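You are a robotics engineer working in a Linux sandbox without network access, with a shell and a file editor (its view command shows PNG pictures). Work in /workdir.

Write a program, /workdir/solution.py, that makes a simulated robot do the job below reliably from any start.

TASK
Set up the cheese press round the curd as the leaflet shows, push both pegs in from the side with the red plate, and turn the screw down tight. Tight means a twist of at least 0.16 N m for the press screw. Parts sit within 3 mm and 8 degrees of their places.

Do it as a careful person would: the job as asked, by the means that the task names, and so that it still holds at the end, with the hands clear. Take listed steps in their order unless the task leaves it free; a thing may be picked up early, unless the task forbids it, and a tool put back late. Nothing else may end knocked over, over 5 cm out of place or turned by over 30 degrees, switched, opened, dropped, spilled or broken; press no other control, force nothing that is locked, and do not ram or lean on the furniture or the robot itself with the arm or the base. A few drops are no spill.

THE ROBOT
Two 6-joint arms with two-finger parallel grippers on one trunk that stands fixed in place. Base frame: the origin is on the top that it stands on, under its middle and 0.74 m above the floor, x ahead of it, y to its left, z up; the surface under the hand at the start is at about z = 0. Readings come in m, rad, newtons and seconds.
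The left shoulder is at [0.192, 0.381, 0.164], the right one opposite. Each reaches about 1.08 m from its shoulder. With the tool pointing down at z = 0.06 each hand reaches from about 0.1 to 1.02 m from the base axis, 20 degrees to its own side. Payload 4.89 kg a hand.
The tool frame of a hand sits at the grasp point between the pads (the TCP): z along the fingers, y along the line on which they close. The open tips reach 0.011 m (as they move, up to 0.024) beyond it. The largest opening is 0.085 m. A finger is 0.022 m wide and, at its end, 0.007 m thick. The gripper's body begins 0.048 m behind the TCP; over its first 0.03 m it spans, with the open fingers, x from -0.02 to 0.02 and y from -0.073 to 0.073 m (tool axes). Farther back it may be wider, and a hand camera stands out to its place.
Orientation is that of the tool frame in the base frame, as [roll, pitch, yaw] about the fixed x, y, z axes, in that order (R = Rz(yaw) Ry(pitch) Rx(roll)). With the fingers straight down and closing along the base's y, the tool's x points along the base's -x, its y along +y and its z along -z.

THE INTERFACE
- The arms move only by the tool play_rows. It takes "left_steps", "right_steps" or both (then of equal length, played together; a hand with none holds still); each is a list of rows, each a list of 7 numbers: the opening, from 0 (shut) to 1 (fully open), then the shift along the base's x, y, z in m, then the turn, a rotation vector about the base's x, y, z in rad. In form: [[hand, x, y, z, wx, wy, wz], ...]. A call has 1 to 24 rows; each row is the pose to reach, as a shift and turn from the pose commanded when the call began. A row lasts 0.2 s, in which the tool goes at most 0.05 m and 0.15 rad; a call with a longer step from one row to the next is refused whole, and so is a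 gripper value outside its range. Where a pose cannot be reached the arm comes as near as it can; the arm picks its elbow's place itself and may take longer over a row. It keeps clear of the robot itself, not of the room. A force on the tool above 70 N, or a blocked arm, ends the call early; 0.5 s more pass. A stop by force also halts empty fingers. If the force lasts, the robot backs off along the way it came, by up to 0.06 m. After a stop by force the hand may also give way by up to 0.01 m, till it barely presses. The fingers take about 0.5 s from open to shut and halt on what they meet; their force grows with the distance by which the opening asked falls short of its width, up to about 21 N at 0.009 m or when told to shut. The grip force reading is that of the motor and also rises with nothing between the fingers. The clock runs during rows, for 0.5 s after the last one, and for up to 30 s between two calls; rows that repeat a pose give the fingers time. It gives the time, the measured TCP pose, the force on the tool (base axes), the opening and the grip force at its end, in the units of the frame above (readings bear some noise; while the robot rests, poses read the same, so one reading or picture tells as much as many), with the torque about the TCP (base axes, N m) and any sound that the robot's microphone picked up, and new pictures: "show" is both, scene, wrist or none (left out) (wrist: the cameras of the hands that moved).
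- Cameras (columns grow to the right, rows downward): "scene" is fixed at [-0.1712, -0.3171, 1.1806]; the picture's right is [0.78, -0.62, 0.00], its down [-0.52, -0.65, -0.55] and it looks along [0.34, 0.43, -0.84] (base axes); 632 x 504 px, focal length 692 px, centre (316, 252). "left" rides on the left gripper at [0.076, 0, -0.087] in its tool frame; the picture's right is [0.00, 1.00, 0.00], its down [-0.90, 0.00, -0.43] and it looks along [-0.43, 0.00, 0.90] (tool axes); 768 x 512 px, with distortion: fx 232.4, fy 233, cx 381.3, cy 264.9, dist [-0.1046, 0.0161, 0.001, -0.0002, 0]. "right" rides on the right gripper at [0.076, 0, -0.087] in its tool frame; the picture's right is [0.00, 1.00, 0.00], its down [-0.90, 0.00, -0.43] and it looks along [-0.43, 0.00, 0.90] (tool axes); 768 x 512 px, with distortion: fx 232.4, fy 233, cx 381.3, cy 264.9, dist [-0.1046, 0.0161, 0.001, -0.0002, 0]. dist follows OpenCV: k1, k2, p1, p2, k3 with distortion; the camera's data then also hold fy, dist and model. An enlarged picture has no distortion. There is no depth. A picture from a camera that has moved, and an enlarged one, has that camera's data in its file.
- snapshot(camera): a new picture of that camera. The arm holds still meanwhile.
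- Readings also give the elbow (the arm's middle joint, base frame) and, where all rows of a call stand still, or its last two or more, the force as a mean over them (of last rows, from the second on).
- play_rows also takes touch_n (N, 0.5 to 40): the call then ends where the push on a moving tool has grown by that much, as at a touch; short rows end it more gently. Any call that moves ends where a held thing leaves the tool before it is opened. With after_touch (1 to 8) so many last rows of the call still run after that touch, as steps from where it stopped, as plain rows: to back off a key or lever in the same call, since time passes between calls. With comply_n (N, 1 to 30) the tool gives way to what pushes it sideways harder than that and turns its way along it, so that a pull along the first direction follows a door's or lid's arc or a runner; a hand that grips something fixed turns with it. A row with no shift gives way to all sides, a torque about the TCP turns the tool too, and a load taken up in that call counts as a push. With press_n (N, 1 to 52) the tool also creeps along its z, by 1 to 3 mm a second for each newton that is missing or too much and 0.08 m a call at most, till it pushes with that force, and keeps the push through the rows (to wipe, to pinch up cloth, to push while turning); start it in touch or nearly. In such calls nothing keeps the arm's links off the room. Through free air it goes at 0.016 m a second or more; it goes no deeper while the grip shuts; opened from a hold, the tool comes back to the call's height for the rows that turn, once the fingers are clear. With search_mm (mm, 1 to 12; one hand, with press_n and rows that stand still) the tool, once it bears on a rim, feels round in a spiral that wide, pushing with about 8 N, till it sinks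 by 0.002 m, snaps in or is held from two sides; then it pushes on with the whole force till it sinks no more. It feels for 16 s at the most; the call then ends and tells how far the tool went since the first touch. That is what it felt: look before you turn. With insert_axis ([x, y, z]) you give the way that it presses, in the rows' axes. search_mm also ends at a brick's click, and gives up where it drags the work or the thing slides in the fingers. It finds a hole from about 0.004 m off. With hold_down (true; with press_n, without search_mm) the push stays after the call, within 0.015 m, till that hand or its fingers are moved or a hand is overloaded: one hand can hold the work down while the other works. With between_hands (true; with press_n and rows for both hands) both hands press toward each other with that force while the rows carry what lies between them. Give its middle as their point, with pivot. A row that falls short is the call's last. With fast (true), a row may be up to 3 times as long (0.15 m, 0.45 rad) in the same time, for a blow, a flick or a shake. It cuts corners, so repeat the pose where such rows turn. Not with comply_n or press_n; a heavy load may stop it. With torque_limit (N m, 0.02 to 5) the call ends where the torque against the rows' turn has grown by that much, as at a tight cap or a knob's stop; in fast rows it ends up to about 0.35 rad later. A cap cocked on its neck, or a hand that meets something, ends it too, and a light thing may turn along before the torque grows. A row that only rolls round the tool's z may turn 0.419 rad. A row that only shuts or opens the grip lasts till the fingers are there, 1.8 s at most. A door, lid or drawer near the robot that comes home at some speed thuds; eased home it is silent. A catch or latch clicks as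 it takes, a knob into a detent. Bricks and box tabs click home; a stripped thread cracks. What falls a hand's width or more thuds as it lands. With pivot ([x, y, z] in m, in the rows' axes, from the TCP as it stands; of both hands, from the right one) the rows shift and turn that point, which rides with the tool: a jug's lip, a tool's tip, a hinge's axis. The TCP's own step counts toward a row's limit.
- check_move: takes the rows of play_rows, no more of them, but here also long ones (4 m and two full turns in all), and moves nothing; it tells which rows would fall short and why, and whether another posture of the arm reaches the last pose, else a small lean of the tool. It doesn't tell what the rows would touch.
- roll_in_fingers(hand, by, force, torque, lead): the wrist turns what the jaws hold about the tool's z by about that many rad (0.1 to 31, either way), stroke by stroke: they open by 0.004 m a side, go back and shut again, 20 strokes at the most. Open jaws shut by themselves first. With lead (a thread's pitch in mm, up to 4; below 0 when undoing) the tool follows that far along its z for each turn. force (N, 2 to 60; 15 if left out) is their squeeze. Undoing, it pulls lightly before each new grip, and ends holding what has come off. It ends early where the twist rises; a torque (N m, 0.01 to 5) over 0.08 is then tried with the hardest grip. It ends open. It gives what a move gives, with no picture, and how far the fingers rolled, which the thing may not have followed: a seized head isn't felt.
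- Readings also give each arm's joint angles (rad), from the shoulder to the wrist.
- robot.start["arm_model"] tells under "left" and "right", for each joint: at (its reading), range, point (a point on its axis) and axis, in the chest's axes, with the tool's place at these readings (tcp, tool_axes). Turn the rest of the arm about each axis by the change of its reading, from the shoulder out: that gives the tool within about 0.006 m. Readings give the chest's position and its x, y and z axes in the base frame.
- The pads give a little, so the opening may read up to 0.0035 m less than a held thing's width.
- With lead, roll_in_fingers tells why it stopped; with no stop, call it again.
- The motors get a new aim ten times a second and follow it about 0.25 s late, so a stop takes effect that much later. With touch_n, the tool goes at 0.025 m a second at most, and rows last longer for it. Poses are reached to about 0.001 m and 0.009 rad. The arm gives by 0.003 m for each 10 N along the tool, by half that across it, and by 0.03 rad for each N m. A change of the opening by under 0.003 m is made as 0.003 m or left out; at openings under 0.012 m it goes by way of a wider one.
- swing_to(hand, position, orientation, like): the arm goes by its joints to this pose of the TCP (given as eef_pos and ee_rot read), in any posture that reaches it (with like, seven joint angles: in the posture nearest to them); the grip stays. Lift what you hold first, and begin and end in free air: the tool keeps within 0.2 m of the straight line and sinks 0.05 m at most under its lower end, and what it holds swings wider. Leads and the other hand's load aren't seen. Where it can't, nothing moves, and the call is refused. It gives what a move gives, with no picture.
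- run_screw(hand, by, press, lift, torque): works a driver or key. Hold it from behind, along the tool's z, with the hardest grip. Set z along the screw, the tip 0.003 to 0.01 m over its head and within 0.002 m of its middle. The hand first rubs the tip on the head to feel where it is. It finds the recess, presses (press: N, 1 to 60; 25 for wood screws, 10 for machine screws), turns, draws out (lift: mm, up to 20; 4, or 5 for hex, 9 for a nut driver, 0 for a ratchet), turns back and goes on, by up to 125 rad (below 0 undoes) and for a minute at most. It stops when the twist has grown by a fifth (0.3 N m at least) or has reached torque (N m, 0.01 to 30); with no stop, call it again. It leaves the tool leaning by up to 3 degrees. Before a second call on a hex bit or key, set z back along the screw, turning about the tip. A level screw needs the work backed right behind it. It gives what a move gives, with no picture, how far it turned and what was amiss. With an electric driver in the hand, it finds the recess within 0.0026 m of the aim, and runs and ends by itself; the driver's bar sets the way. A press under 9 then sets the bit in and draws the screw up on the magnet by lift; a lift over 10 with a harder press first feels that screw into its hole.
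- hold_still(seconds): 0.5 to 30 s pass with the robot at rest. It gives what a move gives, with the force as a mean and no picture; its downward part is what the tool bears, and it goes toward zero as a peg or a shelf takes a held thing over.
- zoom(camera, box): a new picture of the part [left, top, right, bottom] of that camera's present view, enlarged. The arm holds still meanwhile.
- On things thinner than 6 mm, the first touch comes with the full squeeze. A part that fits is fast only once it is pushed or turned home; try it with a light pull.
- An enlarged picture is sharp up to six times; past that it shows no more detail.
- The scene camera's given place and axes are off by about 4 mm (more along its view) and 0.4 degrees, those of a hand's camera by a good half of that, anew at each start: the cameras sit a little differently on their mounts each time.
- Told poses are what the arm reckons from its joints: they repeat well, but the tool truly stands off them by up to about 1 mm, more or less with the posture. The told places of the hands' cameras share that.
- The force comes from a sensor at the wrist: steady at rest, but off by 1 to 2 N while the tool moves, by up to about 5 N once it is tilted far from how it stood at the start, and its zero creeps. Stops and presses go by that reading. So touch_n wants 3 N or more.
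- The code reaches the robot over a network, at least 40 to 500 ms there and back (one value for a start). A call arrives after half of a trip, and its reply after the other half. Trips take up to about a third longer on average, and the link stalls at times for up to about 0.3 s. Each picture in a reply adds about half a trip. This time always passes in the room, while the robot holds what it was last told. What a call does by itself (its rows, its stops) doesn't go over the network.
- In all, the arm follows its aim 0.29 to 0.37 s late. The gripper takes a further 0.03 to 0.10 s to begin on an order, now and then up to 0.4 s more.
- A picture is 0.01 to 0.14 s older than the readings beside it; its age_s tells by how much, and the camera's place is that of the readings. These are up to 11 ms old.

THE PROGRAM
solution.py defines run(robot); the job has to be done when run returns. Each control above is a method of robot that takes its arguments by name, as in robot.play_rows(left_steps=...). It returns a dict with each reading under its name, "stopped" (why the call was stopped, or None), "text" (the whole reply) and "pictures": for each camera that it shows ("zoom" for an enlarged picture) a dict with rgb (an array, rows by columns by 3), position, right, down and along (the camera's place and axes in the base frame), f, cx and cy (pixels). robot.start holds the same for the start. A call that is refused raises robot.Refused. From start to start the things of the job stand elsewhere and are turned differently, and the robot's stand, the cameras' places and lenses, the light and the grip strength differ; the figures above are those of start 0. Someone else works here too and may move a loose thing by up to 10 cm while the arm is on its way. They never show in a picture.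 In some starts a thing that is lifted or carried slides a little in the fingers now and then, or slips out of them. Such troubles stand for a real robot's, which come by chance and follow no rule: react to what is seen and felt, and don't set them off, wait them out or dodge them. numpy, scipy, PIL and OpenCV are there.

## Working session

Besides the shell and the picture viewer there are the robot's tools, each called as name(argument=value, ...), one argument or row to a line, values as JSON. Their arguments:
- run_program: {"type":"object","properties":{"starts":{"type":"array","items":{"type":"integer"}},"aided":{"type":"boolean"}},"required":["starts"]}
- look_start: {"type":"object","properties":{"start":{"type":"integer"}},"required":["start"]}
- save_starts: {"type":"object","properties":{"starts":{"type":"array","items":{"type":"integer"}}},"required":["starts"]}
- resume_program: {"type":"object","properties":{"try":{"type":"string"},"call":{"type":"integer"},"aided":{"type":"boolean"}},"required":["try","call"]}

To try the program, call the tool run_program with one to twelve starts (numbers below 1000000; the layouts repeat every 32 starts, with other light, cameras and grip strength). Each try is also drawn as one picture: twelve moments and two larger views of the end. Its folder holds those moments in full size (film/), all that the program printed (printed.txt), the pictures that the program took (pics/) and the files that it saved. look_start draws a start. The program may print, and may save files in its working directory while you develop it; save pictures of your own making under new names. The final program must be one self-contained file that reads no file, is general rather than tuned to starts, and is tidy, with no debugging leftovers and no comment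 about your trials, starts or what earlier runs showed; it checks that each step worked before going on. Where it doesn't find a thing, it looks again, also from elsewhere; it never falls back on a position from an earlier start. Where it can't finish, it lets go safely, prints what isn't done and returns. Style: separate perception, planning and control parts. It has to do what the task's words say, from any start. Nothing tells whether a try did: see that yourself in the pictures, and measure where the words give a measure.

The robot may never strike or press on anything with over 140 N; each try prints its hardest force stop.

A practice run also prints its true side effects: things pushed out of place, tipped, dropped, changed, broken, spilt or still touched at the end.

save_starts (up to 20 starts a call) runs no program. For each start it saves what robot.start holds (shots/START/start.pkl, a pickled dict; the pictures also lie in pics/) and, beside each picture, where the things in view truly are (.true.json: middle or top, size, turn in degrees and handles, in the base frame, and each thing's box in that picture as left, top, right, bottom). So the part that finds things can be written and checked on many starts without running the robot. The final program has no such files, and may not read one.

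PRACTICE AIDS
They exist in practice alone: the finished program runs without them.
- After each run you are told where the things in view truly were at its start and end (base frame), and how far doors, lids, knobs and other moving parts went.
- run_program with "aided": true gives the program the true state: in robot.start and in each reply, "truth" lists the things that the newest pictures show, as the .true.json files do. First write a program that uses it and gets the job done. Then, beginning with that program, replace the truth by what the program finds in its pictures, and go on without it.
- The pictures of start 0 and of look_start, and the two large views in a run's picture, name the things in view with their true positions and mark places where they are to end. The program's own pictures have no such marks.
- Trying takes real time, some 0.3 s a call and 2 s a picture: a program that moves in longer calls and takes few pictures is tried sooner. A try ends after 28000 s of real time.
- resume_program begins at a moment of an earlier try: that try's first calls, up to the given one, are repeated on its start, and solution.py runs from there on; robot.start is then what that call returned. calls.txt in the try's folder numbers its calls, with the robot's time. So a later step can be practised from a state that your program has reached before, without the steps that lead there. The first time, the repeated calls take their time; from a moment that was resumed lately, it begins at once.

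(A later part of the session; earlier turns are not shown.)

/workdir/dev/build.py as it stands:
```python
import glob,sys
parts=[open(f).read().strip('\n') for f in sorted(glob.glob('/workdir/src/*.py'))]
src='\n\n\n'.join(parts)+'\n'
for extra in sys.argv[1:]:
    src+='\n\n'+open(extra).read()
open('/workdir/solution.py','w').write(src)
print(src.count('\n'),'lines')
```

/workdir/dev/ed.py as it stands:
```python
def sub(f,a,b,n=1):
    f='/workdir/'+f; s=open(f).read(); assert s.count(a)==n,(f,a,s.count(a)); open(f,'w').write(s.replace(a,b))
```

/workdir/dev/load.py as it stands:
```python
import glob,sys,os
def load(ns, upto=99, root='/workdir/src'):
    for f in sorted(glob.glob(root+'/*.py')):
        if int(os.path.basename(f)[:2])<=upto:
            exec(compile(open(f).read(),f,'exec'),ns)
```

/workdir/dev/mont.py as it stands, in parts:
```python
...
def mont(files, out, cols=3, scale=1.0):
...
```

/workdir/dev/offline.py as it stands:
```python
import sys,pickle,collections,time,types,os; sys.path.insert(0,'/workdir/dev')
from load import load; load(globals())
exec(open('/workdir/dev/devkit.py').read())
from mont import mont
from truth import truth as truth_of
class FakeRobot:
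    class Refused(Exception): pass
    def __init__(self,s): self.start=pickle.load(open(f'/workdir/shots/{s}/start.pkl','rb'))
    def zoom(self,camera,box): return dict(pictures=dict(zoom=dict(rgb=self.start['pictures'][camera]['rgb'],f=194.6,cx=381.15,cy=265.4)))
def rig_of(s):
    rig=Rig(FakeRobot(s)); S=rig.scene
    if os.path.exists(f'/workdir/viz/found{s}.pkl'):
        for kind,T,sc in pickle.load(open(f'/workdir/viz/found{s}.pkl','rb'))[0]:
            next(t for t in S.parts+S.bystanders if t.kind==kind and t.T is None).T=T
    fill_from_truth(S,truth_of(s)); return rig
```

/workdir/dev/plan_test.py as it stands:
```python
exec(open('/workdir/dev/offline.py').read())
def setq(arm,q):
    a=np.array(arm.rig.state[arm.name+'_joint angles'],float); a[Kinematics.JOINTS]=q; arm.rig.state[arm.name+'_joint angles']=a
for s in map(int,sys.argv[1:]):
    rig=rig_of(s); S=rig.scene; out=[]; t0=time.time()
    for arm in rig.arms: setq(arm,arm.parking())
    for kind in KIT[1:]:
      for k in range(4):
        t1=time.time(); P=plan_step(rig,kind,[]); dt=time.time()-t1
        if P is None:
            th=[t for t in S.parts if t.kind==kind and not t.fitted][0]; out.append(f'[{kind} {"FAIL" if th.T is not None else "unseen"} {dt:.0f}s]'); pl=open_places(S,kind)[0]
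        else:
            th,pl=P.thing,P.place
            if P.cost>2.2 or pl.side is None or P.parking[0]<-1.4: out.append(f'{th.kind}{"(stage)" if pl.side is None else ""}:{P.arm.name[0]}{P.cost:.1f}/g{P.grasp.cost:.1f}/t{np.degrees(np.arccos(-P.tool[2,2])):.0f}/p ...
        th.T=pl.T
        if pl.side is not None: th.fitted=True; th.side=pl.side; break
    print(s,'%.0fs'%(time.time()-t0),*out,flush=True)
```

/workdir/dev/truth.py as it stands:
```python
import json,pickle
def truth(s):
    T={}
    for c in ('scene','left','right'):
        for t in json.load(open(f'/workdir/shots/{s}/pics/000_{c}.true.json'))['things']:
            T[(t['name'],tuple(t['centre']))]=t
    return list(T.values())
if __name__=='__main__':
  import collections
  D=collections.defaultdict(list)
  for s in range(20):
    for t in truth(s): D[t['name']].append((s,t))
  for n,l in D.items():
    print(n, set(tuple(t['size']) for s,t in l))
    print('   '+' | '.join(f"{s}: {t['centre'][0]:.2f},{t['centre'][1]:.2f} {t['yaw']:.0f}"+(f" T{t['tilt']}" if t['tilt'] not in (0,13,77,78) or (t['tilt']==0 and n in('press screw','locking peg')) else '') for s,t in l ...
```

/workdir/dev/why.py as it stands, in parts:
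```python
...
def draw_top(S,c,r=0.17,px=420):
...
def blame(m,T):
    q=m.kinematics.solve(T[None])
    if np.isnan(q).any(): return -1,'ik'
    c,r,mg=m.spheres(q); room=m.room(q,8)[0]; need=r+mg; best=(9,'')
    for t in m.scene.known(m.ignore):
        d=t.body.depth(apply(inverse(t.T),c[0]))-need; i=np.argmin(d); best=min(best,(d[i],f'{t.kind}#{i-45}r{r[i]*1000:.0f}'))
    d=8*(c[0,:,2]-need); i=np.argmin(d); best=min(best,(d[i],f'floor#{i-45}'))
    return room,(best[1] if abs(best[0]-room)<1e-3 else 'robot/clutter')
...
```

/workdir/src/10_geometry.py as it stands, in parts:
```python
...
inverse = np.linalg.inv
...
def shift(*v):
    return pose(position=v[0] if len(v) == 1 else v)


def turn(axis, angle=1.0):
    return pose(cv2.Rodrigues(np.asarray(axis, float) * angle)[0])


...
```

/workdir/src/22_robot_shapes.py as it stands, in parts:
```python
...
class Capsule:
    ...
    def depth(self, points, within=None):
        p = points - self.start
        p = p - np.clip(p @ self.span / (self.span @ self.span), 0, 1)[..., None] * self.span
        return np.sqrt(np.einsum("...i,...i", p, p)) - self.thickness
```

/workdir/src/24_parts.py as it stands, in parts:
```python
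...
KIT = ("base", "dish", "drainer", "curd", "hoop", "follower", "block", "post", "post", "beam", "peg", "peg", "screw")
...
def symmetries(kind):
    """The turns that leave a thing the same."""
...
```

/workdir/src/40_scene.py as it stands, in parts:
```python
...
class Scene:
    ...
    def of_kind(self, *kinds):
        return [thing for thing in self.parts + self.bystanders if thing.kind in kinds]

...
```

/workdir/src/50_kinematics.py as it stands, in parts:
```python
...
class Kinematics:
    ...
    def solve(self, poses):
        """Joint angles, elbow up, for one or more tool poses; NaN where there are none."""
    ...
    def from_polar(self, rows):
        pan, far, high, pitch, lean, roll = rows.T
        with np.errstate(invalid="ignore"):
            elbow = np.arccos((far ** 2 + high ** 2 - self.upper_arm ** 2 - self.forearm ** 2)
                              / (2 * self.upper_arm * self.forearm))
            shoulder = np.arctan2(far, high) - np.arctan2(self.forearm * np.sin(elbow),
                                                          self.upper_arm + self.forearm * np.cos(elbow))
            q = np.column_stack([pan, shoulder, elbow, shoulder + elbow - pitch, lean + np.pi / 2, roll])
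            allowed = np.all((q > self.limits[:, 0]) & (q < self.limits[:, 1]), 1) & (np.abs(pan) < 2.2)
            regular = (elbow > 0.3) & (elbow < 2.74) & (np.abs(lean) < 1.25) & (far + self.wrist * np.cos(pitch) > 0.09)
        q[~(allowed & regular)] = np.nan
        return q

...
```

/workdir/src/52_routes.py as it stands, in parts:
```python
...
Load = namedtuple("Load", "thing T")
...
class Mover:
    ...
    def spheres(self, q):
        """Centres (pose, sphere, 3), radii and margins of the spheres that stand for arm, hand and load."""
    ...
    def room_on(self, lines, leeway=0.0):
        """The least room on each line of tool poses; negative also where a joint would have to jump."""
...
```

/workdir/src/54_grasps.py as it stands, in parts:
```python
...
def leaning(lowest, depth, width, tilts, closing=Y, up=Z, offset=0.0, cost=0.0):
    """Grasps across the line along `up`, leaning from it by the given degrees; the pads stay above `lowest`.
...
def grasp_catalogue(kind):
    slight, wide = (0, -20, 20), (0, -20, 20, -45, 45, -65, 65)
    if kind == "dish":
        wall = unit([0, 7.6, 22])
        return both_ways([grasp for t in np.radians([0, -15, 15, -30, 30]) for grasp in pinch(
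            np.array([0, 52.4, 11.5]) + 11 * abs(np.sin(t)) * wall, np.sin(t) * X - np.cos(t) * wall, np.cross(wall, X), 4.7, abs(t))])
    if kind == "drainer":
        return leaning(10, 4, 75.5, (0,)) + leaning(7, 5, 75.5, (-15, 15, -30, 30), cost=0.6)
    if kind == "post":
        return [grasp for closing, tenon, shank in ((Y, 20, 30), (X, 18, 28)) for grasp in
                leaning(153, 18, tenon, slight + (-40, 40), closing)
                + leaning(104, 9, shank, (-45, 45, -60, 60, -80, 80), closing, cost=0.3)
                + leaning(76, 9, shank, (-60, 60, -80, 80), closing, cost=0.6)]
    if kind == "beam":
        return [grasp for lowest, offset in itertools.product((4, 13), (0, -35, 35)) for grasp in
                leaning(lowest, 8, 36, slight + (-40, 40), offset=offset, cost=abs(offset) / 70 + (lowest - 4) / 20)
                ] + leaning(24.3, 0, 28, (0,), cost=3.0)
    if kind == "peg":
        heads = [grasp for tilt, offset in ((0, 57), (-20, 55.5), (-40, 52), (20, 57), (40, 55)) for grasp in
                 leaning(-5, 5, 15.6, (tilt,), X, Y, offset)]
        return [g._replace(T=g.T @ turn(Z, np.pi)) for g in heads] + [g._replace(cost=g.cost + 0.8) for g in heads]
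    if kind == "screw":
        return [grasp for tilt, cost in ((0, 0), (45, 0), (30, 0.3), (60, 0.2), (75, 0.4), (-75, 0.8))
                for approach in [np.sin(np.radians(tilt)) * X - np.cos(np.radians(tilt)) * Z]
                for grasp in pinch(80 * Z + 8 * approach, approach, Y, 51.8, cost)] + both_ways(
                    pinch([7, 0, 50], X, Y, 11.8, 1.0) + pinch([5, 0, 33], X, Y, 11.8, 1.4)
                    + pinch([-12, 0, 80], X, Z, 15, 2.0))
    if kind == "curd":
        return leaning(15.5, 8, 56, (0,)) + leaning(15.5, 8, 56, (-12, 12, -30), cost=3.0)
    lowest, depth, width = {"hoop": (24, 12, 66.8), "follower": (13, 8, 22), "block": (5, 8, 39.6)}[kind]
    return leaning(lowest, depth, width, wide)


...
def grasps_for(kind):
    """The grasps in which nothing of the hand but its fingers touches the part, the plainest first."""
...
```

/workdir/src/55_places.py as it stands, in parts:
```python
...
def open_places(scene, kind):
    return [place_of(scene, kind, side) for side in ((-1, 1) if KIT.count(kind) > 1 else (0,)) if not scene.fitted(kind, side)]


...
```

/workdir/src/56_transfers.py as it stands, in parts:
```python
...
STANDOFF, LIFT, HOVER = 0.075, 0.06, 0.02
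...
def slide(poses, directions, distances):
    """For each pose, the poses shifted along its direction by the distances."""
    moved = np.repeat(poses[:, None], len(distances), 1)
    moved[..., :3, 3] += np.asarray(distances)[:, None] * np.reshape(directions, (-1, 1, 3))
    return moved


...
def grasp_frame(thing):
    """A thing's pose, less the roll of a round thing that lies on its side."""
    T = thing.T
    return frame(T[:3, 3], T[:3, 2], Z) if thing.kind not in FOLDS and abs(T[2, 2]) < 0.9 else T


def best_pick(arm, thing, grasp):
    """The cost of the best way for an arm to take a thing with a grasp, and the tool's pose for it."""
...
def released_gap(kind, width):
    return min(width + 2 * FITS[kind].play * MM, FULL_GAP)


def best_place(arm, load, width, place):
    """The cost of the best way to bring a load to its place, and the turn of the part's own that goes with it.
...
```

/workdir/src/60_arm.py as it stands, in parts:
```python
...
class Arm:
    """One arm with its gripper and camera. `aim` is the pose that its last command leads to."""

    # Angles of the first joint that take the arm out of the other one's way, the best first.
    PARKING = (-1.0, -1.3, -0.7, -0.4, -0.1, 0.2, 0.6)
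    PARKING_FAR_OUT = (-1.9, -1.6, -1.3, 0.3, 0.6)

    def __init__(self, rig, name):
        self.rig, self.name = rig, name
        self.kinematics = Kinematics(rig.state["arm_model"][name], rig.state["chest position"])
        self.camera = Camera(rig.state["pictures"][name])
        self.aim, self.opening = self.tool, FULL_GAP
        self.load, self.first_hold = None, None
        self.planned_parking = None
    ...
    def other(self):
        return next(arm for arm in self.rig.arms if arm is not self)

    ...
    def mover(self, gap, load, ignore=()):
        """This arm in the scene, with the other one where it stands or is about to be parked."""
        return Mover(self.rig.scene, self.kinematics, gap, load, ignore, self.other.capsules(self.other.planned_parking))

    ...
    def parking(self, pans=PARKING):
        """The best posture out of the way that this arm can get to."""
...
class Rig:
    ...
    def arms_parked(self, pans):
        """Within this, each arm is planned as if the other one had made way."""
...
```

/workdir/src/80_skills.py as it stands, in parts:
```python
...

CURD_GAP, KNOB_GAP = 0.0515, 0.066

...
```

```bash
cd /workdir && cat > /tmp/a.py <<'E'
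__name__='x'
exec(open('/workdir/dev/why.py').read())
def blame2(m,T):
    q=m.kinematics.solve(T[None])
    if np.isnan(q).any(): return -1,'ik'
    room,w=blame(m,T)
    if w=='robot/clutter':
        c,r,mg=m.spheres(q); best=(9,'')
        for j,cap in enumerate(m.scene.stand+m.others):
            d=cap.depth(c[0])-r-mg-cap.berth; d[:20*(j<7)]=1; i=np.argmin(d); best=min(best,(d[i],f'cap{j}#{i-45}'))
        if abs(best[0]-room)<1e-3: w=best[1]
    return room,w
ims=[]
for s in (5,18):
    rig=rig_of(s); S=rig.scene
    th=min(S.of_kind('peg'),key=lambda t:np.linalg.norm(t.middle-S.bases[1]))
    for t in S.parts[1:10]: t.T=None
    ims.append(draw_top(S,th.middle)); print(s,th.middle,th.T[:3,2])
    for arm,pan in ((rig.arms[1],-1.0),(rig.arms[0],-1.9),(rig.arms[0],-2.15),(rig.arms[0],0.3),(rig.arms[0],-1.0)):
        arm.other.planned_parking=arm.other.kinematics.from_polar(np.array([[pan,0.33,0.42,0,0,0]]))[0]; res=[]
        for g in grasps_for('peg'):
            if g.gap>0.021: continue
            tools=grasp_frame(th)@symmetries('peg')@g.T; tools=tools[(tools[:,2,2]<-0.35)&(np.abs(tools[:,2,1])<0.6)]
            for tl in tools:
                m=arm.mover(g.gap,None,[th]); w=min([blame2(m,tl@shift(0,0,-b)) for b in (0,0.03,0.075)]+[blame2(m,shift(0.06*Z)@tl)])
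                res.append((float(round(w[0]*1000,1)),w[1],round(float(g.cost),2),round(float(tl[2,1]),2)))
        print(' ',arm.name,pan,*sorted(res,reverse=True)[:4])
mont(ims,'viz/a.png',2,1)
E
python /tmp/a.py
```

```text
5 [ 0.131      -0.315       0.00638261] [-0.87902904  0.46738803  0.09410831]
  right -1.0 (-34.1, 'floor#7', 1.85, -0.5) (-34.1, 'floor#15', 2.65, 0.5) (-37.1, 'robot/clutter', 3.0, 0.26) (-39.4, 'floor#7', 2.2, -0.5)
  left -1.9 (-4.7, 'floor#7', 1.85, -0.26) (-4.7, 'floor#15', 2.65, 0.26) (-9.1, 'cap6#203', 3.0, -0.0) (-9.1, 'cap6#141', 2.2, 0.0)
  left -2.15 (-4.7, 'floor#7', 1.85, -0.26) (-4.7, 'floor#15', 2.65, 0.26) (-9.1, 'cap6#203', 3.0, -0.0) (-9.1, 'cap6#141', 2.2, 0.0)
  left 0.3 (-36.9, 'cap16#-16', 3.0, -0.0) (-36.9, 'cap16#-16', 2.2, 0.0) (-37.8, 'cap7#193', 2.65, -0.0) (-42.7, 'cap7#193', 2.3, 0.26)
  left -1.0 (-21.4, 'cap2#-8', 2.2, -0.26) (-23.1, 'cap7#139', 2.2, 0.0) (-34.1, 'floor#7', 1.85, -0.5) (-35.6, 'cap7#218', 2.2, 0.26)
18 [ 0.15394333 -0.33153225  0.00512807] [-0.99273531 -0.0439665   0.11199796]
  right -1.0 (-22.9, 'floor#3', 2.2, -0.26) (-22.9, 'floor#11', 3.0, 0.26) (-27.7, 'robot/clutter', 3.0, -0.26) (-36.2, 'robot/clutter', 2.2, 0.0)
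  left -1.9 (-22.9, 'floor#3', 2.2, -0.26) (-22.9, 'floor#11', 3.0, 0.26) (-23.7, 'cap7#193', 3.0, -0.0) (-23.7, 'cap7#151', 2.2, 0.0)
  left -2.15 (1.1, 'cap7#193', 3.0, -0.0) (-4.6, 'cap7#220', 2.2, 0.0) (-17.8, 'cap7#193', 2.65, -0.0) (-22.9, 'floor#7', 3.0, -0.26)
  left 0.3 (-24.0, 'floor#11', 2.65, 0.26) (-26.7, 'cap16#-13', 2.65, -0.26) (-30.9, 'cap16#-15', 3.0, 0.26) (-30.9, 'cap16#-15', 2.2, -0.26)
  left -1.0 (-58.3, 'cap7#201', 3.0, 0.5) (-58.3, 'cap7#139', 2.2, -0.5) (-65.5, 'cap7#201', 2.65, 0.5) (-65.5, 'cap7#139', 1.85, -0.5)
```

View /workdir/viz/a.png

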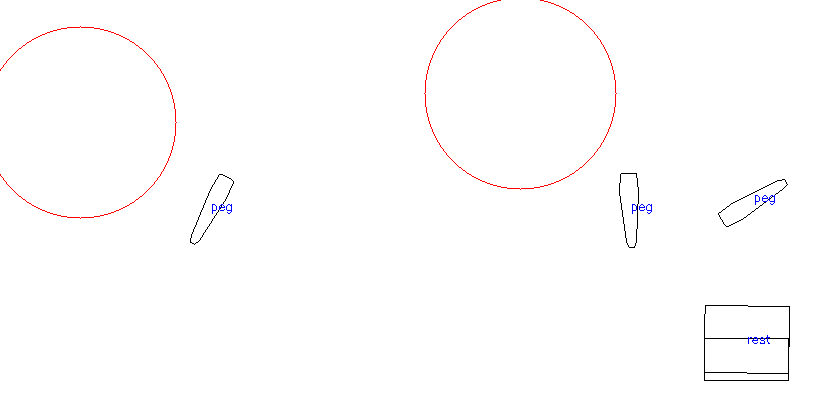

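```bash
cd /workdir && cat > /tmp/e.py <<'E'
exec(open('/workdir/dev/ed.py').read())
sub('src/54_grasps.py','''        return [g._replace(T=g.T @ turn(Z, np.pi)) for g in heads] + [g._replace(cost=g.cost + 0.8) for g in heads]
''','''        heads += leaning(-2, 5, 15.6, (0, -20), X, Y, 54, cost=1.5) + leaning(-2.5, 3, 7.6, (0, -25, 25), X, Y, 32, cost=2.0)
        return [g._replace(T=g.T @ turn(Z, np.pi)) for g in heads] + [g._replace(cost=g.cost + 0.8) for g in heads]
''')
sub('src/60_arm.py','PARKING_FAR_OUT = (-1.9,','PARKING_FAR_OUT = (-2.15, -1.9,')
sub('src/80_skills.py','CURD_GAP, KNOB_GAP = 0.0515','CURD_GAP, KNOB_GAP = 0.051')
E
python /tmp/e.py && python dev/build.py && (python dev/plan_test.py 5 10 16 > /tmp/p0.txt 2>&1 & python dev/plan_test.py 18 15 > /tmp/p1.txt 2>&1; wait; cat /tmp/p0.txt /tmp/p1.txt); cat > /tmp/b.py <<'E'
exec(open('/tmp/a.py').read().split('ims=[]')[0])
ims=[]
for s,kind in ((9,'curd'),(4,'curd'),(2,'curd'),(8,'screw'),(2,'screw'),(9,'screw'),(15,'screw'),(16,'screw')):
    rig=rig_of(s); S=rig.scene; th=S.of_kind(kind)[0]
    for t in S.parts[1:KIT.index(kind)]: t.T=None
    ims.append(draw_top(S,th.middle,0.15,360)); print(s,kind,np.round(th.middle,3),np.round(th.T[:3,2],2))
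    for arm in rig.arms: setq(arm,arm.parking())
    for arm in rig.arms:
        res=[]
        for g in grasps_for(kind):
            if g.cost>(1.6 if kind=='curd' else 2.0) or g.gap>g.width+0.008: continue
            tools=grasp_frame(th)@symmetries(kind)@g.T; tools=tools[(tools[:,2,2]<-0.35)&(np.abs(tools[:,2,1])<0.4)]
            for tl in tools[:24]:
                m=arm.mover(g.gap,None,[th]); w=min([blame2(m,tl@shift(0,0,-b)) for b in (0,0.075)]+[blame2(m,shift(0.06*Z)@tl)])
                res.append((float(round(w[0]*1000,1)),w[1],round(float(g.cost),2),round(float(tl[2,1]),2)))
        print(' ',arm.name,*sorted(res,reverse=True)[:3])
mont(ims,'viz/a.png',4,1)
E
python /tmp/b.py
```

```text
2701 lines
5 16s drainer:l3.7/g1.1/t30/p-1.0/2s peg:l4.6/g1.8/t21/p-2.1/3s
10 16s drainer:l3.2/g1.1/t30/p-1.0/1s peg:l2.1/g0.3/t25/p-2.1/2s
16 25s drainer:l3.3/g1.1/t30/p-1.0/1s post(stage):r3.1/g2.0/t9/p-1.0/10s peg:r3.0/g0.3/t26/p-1.0/1s peg:r3.3/g1.5/t6/p-1.0/1s screw:r4.0/g2.0/t20/p-1.0/3s
18 15s drainer:l2.6/g0.9/t15/p-1.0/2s peg(stage):l3.3/g1.5/t46/p-2.1/4s
15 14s beam:r2.8/g1.0/t0/p-1.0/1s peg:r3.3/g1.1/t27/p-1.0/1s screw:r4.1/g2.0/t33/p-1.0/2s
9 curd [0.292 0.308 0.018] [-0. -0.  1.]
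  left (-1000.0, 'ik', 1.5, 0.0) (-1000.0, 'ik', 1.5, 0.0) (-1000.0, 'ik', 1.5, 0.0)
  right (-42.2, 'cap7#217', 1.5, -0.0) (-42.2, 'cap7#217', 1.5, -0.0) (-42.2, 'cap7#217', 0.5, -0.0)
4 curd [0.246 0.264 0.019] [-0. -0.  1.]
  left (-1000.0, 'ik', 1.5, 0.0) (-1000.0, 'ik', 1.5, 0.0) (-1000.0, 'ik', 1.5, 0.0)
  right (-56.3, 'cap7#217', 1.5, -0.0) (-56.3, 'cap7#217', 1.5, 0.0) (-56.3, 'cap7#217', 0.5, -0.0)
2 curd [0.277 0.362 0.017] [ 0. -0.  1.]
  left (-1000.0, 'ik', 1.5, 0.0) (-1000.0, 'ik', 1.5, 0.0) (-1000.0, 'ik', 1.5, 0.0)
  right (-56.7, 'cap7#217', 1.5, -0.0) (-56.7, 'cap7#217', 0.5, -0.0) (-60.1, 'cap7#202', 1.5, 0.0)
8 screw [ 0.582 -0.382  0.016] [0.57 0.79 0.22]
  left (-18.0, 'leaflet#-13r42', 1.9, -0.25) (-18.0, 'leaflet#-13r42', 0.9, -0.25) (-51.3, 'leaflet#-13r42', 1.7, -0.25)
  right (48.2, 'leaflet#218r22', 1.5, -0.0) (38.7, 'robot/clutter', 1.9, -0.0) (22.7, 'floor#7', 1.5, -0.25)
2 screw [ 0.411 -0.339  0.015] [-0.53  0.81  0.25]
  left (-7.6, 'holder#57r4', 1.8, -0.25) (-8.6, 'holder#57r4', 0.8, -0.25) (-11.2, 'cap8#-8', 1.3, 0.25)
  right (-0.8, 'holder#7r0', 1.9, 0.25) (-1.2, 'holder#7r0', 1.9, -0.25) (-1.2, 'holder#15r0', 1.9, 0.25)
9 screw [ 0.392 -0.172  0.015] [-0.2  -0.95  0.26]
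  left (-2.7, 'holder#99r3', 1.5, -0.25) (-2.7, 'holder#81r3', 1.5, 0.25) (-4.7, 'holder#97r3', 1.5, 0.0)
  right (-2.7, 'holder#99r3', 1.5, -0.25) (-2.7, 'holder#81r3', 1.5, 0.25) (-4.7, 'holder#97r3', 1.5, 0.0)
15 screw [ 0.221 -0.315  0.016] [-0.07 -0.96  0.27]
  left (-56.2, 'cap7#218', 1.9, -0.25) (-72.1, 'cap7#201', 1.5, 0.25) (-72.1, 'cap7#139', 1.5, -0.25)
  right (24.5, 'floor#7', 1.5, -0.25) (24.5, 'floor#15', 1.5, 0.25) (2.8, 'floor#7', 1.9, -0.25)
16 screw [ 0.383 -0.182  0.014] [0.07 0.97 0.23]
  left (8.1, 'holder#99r3', 1.9, -0.0) (8.1, 'holder#81r3', 1.9, 0.0) (7.8, 'cap8#-4', 1.5, 0.25)
  right (8.3, 'floor#7', 1.5, -0.25) (8.3, 'floor#15', 1.5, 0.25) (8.1, 'holder#99r3', 1.9, -0.0)
```

View /workdir/viz/a.png

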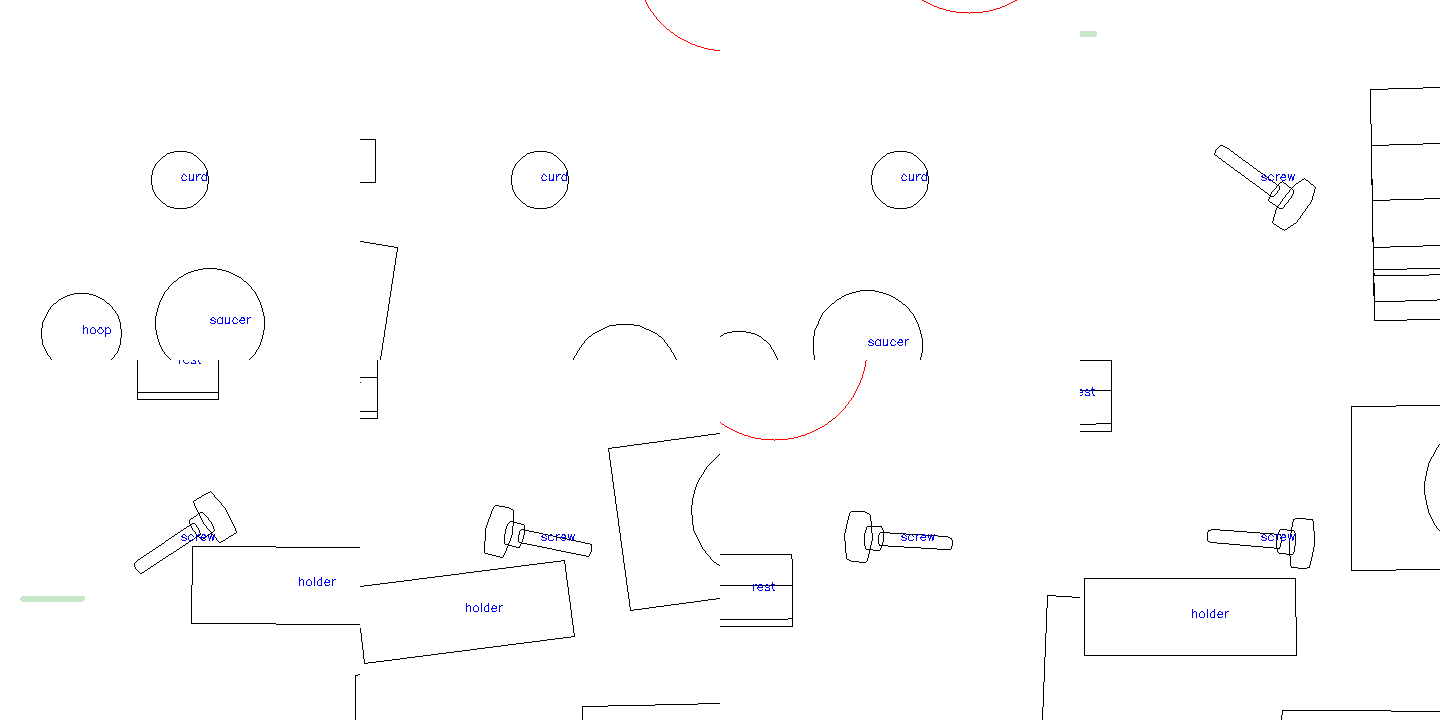

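```bash
cd /workdir && cat > /tmp/e.py <<'E'
exec(open('/workdir/dev/ed.py').read())
sub('src/50_kinematics.py','(elbow < 2.74)','(elbow < 2.76)')
sub('src/54_grasps.py','''        return leaning(15.5, 8, 56, (0,)) + leaning(15.5, 8, 56, (-12, 12, -30), cost=3.0)
''','''        return [grasp for tilt in (0, -6, 6, -12, 12, -30) for grasp in leaning(15.5, 4, 56, (tilt,), cost=abs(tilt) / 10)]
''')
sub('src/54_grasps.py','''leaning(10, 4, 75.5, (0,)) + leaning(7,''','''leaning(10, 4, 75.5, (0,)) + leaning(8.5, 4, 75.5, (-7, 7), cost=0.2) + leaning(7,''')
E
python /tmp/e.py && python dev/build.py; cat > /tmp/b.py <<'E'
exec(open('/tmp/a.py').read().split('ims=[]')[0])
for s in (8,15,16,1):
    rig=rig_of(s); S=rig.scene
    for arm in rig.arms: setq(arm,arm.parking())
    for kind in KIT[1:-1]:
        th=[t for t in S.parts if t.kind==kind and not t.fitted][0]; pl=open_places(S,kind)[0]; th.T=pl.T; th.fitted=True; th.side=pl.side
    th=S.parts[-1]; pl=open_places(S,'screw')[0]; print(s,np.round(S.base.middle,3),np.round(th.middle,3))
    with rig.arms_parked(Arm.PARKING):
      for arm in rig.arms:
        for g in grasps_for('screw'):
            if g.gap<g.width+0.01: continue
            a=best_pick(arm,th,g)[0]; L=Load(th,inverse(g.T)); b=best_place(arm,L,g.width,pl)[0]
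            if np.isfinite(a):
                tools=pl.T@symmetries('screw')@g.T
                w=max(min(blame2(arm.mover(released_gap('screw',g.width),None,[th]),t@shift(0,0,-b)) for b in (0,0.075)) for t in tools)
                print('  ',arm.name,round(g.cost,1),np.round(g.T[:3,2],2),g.width,round(a,2),round(b,2),w)
E
python /tmp/b.py
```

```text
2701 lines
8 [ 0.345 -0.071  0.02 ] [ 0.582 -0.382  0.016]
   right 1.0 [1. 0. 0.] 0.011800000000000001 0.21 inf (-1, 'ik')
   right 1.0 [1. 0. 0.] 0.011800000000000001 0.38 inf (np.float64(-0.014199683386597866), 'post#150r6')
   right 1.4 [1. 0. 0.] 0.011800000000000001 0.21 inf (-1, 'ik')
   right 1.4 [1. 0. 0.] 0.011800000000000001 0.23 inf (np.float64(-0.019799999999999984), 'beam#107r6')
   right 2.0 [1. 0. 0.] 0.015 0.29 1.5 (np.float64(0.01126461165020277), 'beam#93r3')
   right 2.0 [1. 0. 0.] 0.015 0.54 1.5 (np.float64(0.01126461165020277), 'beam#75r3')
15 [ 0.339 -0.077  0.022] [ 0.221 -0.315  0.016]
   right 1.0 [1. 0. 0.] 0.011800000000000001 0.37 inf (np.float64(-0.011375194389328644), 'peg#140r6')
   right 2.0 [1. 0. 0.] 0.015 1.2 1.5 (np.float64(0.011295923211107343), 'beam#93r3')
   right 2.0 [1. 0. 0.] 0.015 0.36 1.5 (np.float64(0.011295923211107343), 'beam#75r3')
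16 [0.339 0.012 0.019] [ 0.383 -0.182  0.014]
   left 1.0 [1. 0. 0.] 0.011800000000000001 1.43 inf (np.float64(-0.01581994697899447), 'robot/clutter')
   left 1.4 [1. 0. 0.] 0.011800000000000001 1.15 inf (-1, 'ik')
   left 1.4 [1. 0. 0.] 0.011800000000000001 1.1 inf (np.float64(-0.019868639009510525), 'beam#159r6')
   left 2.0 [1. 0. 0.] 0.015 0.31 inf (np.float64(-0.0007774630108407579), 'beam#137r6')
   left 2.0 [1. 0. 0.] 0.015 0.35 inf (np.float64(-0.0007774630108407579), 'beam#199r6')
   right 1.0 [1. 0. 0.] 0.011800000000000001 1.39 inf (np.float64(-0.017162749553298422), 'cap0#-8')
   right 1.4 [1. 0. 0.] 0.011800000000000001 1.12 inf (np.float64(-0.024520212863354037), 'cap0#-8')
   right 1.4 [1. 0. 0.] 0.011800000000000001 1.13 inf (np.float64(-0.019252101279064175), 'beam#137r6')
   right 2.0 [1. 0. 0.] 0.015 0.26 1.5 (np.float64(0.011280935626376234), 'beam#93r3')
   right 2.0 [1. 0. 0.] 0.015 0.84 1.5 (np.float64(0.011280935626376234), 'beam#75r3')
1 [0.377 0.03  0.022] [ 0.358 -0.303  0.017]
   left 2.0 [1. 0. 0.] 0.015 1.66 1.5 (np.float64(0.01131514337100355), 'beam#75r3')
   right 1.0 [1. 0. 0.] 0.011800000000000001 0.21 inf (np.float64(-0.03230090637606958), 'beam#216r40')
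   right 1.0 [1. 0. 0.] 0.011800000000000001 0.23 inf (np.float64(-0.005078199281600019), 'beam#62r4')
   right 1.4 [1. 0. 0.] 0.011800000000000001 0.24 inf (np.float64(-0.03565113955529289), 'beam#216r40')
   right 1.4 [1. 0. 0.] 0.011800000000000001 0.25 inf (np.float64(-0.016096125165047145), 'beam#69r3')
   right 2.0 [1. 0. 0.] 0.015 0.29 1.5 (np.float64(0.011272746369013511), 'beam#93r3')
   right 2.0 [1. 0. 0.] 0.015 0.73 1.5 (np.float64(0.011272746369013511), 'beam#75r3')
```

```bash
cd /workdir && cat > /tmp/b.py <<'E'
exec(open('/tmp/a.py').read().split('ims=[]')[0])
for s in (8,0):
    rig=rig_of(s); S=rig.scene
    for arm in rig.arms: setq(arm,arm.parking())
    for kind in KIT[1:-1]:
        th=[t for t in S.parts if t.kind==kind and not t.fitted][0]; pl=open_places(S,kind)[0]; th.T=pl.T; th.fitted=True; th.side=pl.side
    th=S.parts[-1]; arm=rig.arms[1]; print(s,np.round(th.T,3))
    for g in grasps_for('screw'):
        if g.gap<g.width+0.01 or g.width<0.05: continue
        tools=grasp_frame(th)@symmetries('screw')@g.T; tools=tools[(tools[:,2,2]<-0.35)&(np.abs(tools[:,2,1])<0.4)]
        print(g.cost,np.round(g.T[:3,2],2),len(tools),best_pick(arm,th,g)[0],mm(arm.mover(g.gap,None,[th]).room_on(slide(tools,-tools[:,:3,2],np.linspace(0,STANDOFF,7)))),
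          mm(arm.mover(g.width,None,[th]).room_on(tools[:,None])),mm(arm.mover(g.width,Load(th,inverse(g.T))).room_on(slide(tools,Z,np.linspace(LIFT,0.025,4)))),np.round(arm.kinematics.solve(tools)[:,5],2))
E
sed -i '1a mm=lambda v: np.round(np.asarray(v)*1000,1)' /tmp/b.py; python /tmp/b.py
```

```text
8 [[-0.809 -0.132  0.573  0.557]
 [ 0.588 -0.182  0.788 -0.417]
 [ 0.     0.974  0.225  0.006]
 [ 0.     0.     0.     1.   ]]
0.0 [ 0.  0. -1.] 0 inf [] [] [] []
0.0 [ 0.71  0.   -0.71] 3 inf [-64.9 -60.2 -68.8] [-64.9 -60.2 -68.8] [-53.3 -56.7 -68.8] [-0.62 -0.79 -0.97]
0.2 [ 0.87  0.   -0.5 ] 3 inf [-47.9 -43.5 -39.8] [-47.9 -43.5 -39.8] [-23.8 -25.6 -39.8] [-0.79 -0.93 -1.08]
0.3 [ 0.5   0.   -0.87] 3 inf [-82.3 -67.3 -89.2] [-82.3 -67.3 -89.2] [-61.3 -59.8 -89.2] [-0.41 -0.63 -0.83]
0.4 [ 0.97  0.   -0.26] 3 inf [-17.9  -1.2  -4.1] [-17.9  -1.2  -4.1] [-15.8  -0.1  -4.1] [-0.94 -1.05 -1.18]
0.8 [-0.97 -0.   -0.26] 3 inf [-41.  -27.4 -55.3] [-41.  -27.4 -55.3] [-39.3 -27.1 -37.1] [2.09 1.96 2.2 ]
0 [[-0.966 -0.058  0.252  0.505]
 [ 0.259 -0.217  0.941  0.039]
 [ 0.     0.974  0.225  0.006]
 [ 0.     0.     0.     1.   ]]
0.0 [ 0.  0. -1.] 0 inf [] [] [] []
0.0 [ 0.71  0.   -0.71] 3 inf [-7.e-01 -5.e-01 -1.e+03] [4.9 7.6 9.8] [12.1 16.2 18. ] [-0.27 -0.48 -0.68]
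0.2 [ 0.87  0.   -0.5 ] 3 0.8843525953952828 [-2.5 -1.   4.9] [5.9 7.4 9.5] [11.6 16.1 19.9] [-0.4  -0.57 -0.74]
0.3 [ 0.5   0.   -0.87] 3 inf [-1000. -1000. -1000.] [    5.6     7.9 -1000. ] [   12.4 -1000.  -1000. ] [-0.13 -0.37   nan]
0.4 [ 0.97  0.   -0.26] 3 0.999797995689017 [-4.  -1.5  4. ] [4.2 7.2 8.9] [11.  14.6 19.8] [-0.51 -0.64 -0.79]
0.8 [-0.97 -0.   -0.26] 3 1.0469236525013226 [-1.5  4.  -4. ] [7.2 8.9 4.2] [14.6 19.8 11. ] [2.5  2.36 2.63]
```

```bash
cd /workdir && (timeout 500 python dev/mock.py 5 > /tmp/m5.txt 2>&1 & timeout 500 python dev/mock.py 18 > /tmp/m18.txt 2>&1; wait; tail -n 5 /tmp/m5.txt /tmp/m18.txt; grep -h "==\|TROUBLE\|END" /tmp/mock5/log.txt /tmp/mock18/log.txt | cut -c1-140)
```

```text
==> /tmp/m5.txt <==
the press is set up, pegged and tight

==> /tmp/m18.txt <==
the press is set up, pegged and tight
[70 123s c14] == dish dish left cost 1.43 g0.00 w5/23 tilt 19 side 0 at [0.2   0.11  0.012] park -1.0
[94 157s c16] == drainer drainer left cost 3.63 g1.12 w76/85 tilt 30 side 0 at [0.116 0.274 0.009] park -1.0
[118 190s c18] == curd curd left cost 1.52 g0.00 w56/74 tilt 0 side 0 at [0.316 0.297 0.018] park -1.0
[141 220s c19] == hoop hoop right cost 0.87 g0.00 w67/85 tilt 0 side 0 at [0.437 0.11  0.026] park -1.0
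[164 254s c20] == follower follower right cost 0.90 g0.00 w22/40 tilt 0 side 0 at [ 0.253 -0.193  0.016] park -1.0
[186 278s c21] == block block right cost 0.58 g0.00 w40/58 tilt 0 side 0 at [ 0.567 -0.377  0.013] park -1.0
[208 303s c21] == post post right cost 0.56 g0.00 w20/38 tilt 0 side 1 at [ 0.295 -0.366  0.095] park -1.0
[230 330s c22] == post post right cost 0.60 g0.00 w20/38 tilt 0 side -1 at [ 0.27  -0.286  0.096] park -1.0
[253 361s c22] == beam beam right cost 0.54 g0.00 w36/54 tilt 0 side 0 at [ 0.118 -0.111  0.014] park -1.0
[275 387s c23] == peg peg right cost 1.95 g0.00 w16/34 tilt 5 side 1 at [ 0.349 -0.289  0.006] park -1.0
[305 424s c26] == peg peg left cost 4.60 g1.85 w16/34 tilt 21 side -1 at [ 0.131 -0.315  0.006] park -2.1
[339 477s c27] == screw screw right cost 0.85 g0.00 w52/70 tilt 32 side 0 at [ 0.568 -0.478  0.016] park -1.0
[470 790s c30] END
[73 136s c6] == dish dish left cost 1.55 g0.00 w5/23 tilt 20 side 0 at [0.252 0.32  0.012] park -1.0
[95 161s c8] == drainer drainer left cost 2.12 g0.32 w76/85 tilt 7 side 0 at [0.279 0.475 0.01 ] park -1.0
[118 191s c10] == curd curd left cost 1.53 g0.00 w56/74 tilt 0 side 0 at [0.346 0.604 0.019] park -1.0
[142 228s c11] == hoop hoop left cost 0.81 g0.00 w67/85 tilt 0 side 0 at [0.372 0.311 0.027] park -1.0
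[164 253s c12] == follower follower left cost 0.94 g0.00 w22/40 tilt 0 side 0 at [0.134 0.13  0.017] park -1.0
[186 278s c14] == block block right cost 0.96 g0.35 w40/58 tilt 20 side 0 at [ 0.314 -0.105  0.013] park -1.0
[209 310s c14] == post post right cost 0.41 g0.00 w20/38 tilt 0 side 1 at [ 0.343 -0.041  0.095] park -1.0
[231 334s c15] == post post right cost 0.53 g0.00 w20/38 tilt 0 side -1 at [0.453 0.231 0.095] park -1.0
[253 358s c15] == beam beam right cost 1.16 g0.50 w36/43 tilt 0 side 0 at [0.226 0.095 0.016] park -1.0
[275 384s c16] == peg peg right cost 2.08 g0.35 w16/34 tilt 26 side 1 at [ 0.147 -0.231  0.006] park -1.0
[305 424s c21] == peg peg left cost 3.27 g1.50 w16/34 tilt 46 side None at [ 0.154 -0.332  0.005] park -2.1
[331 473s c22] == peg peg left cost 1.99 g0.00 w16/34 tilt 6 side -1 at [ 0.24 -0.1   0.01] park -1.0
[364 521s c24] == screw screw right cost 1.87 g0.50 w52/59 tilt 33 side 0 at [0.459 0.027 0.015] park -1.0
[496 838s c27] END
```

```bash
cd /workdir && python dev/build.py dev/spy.py
```

```text
2798 lines
```

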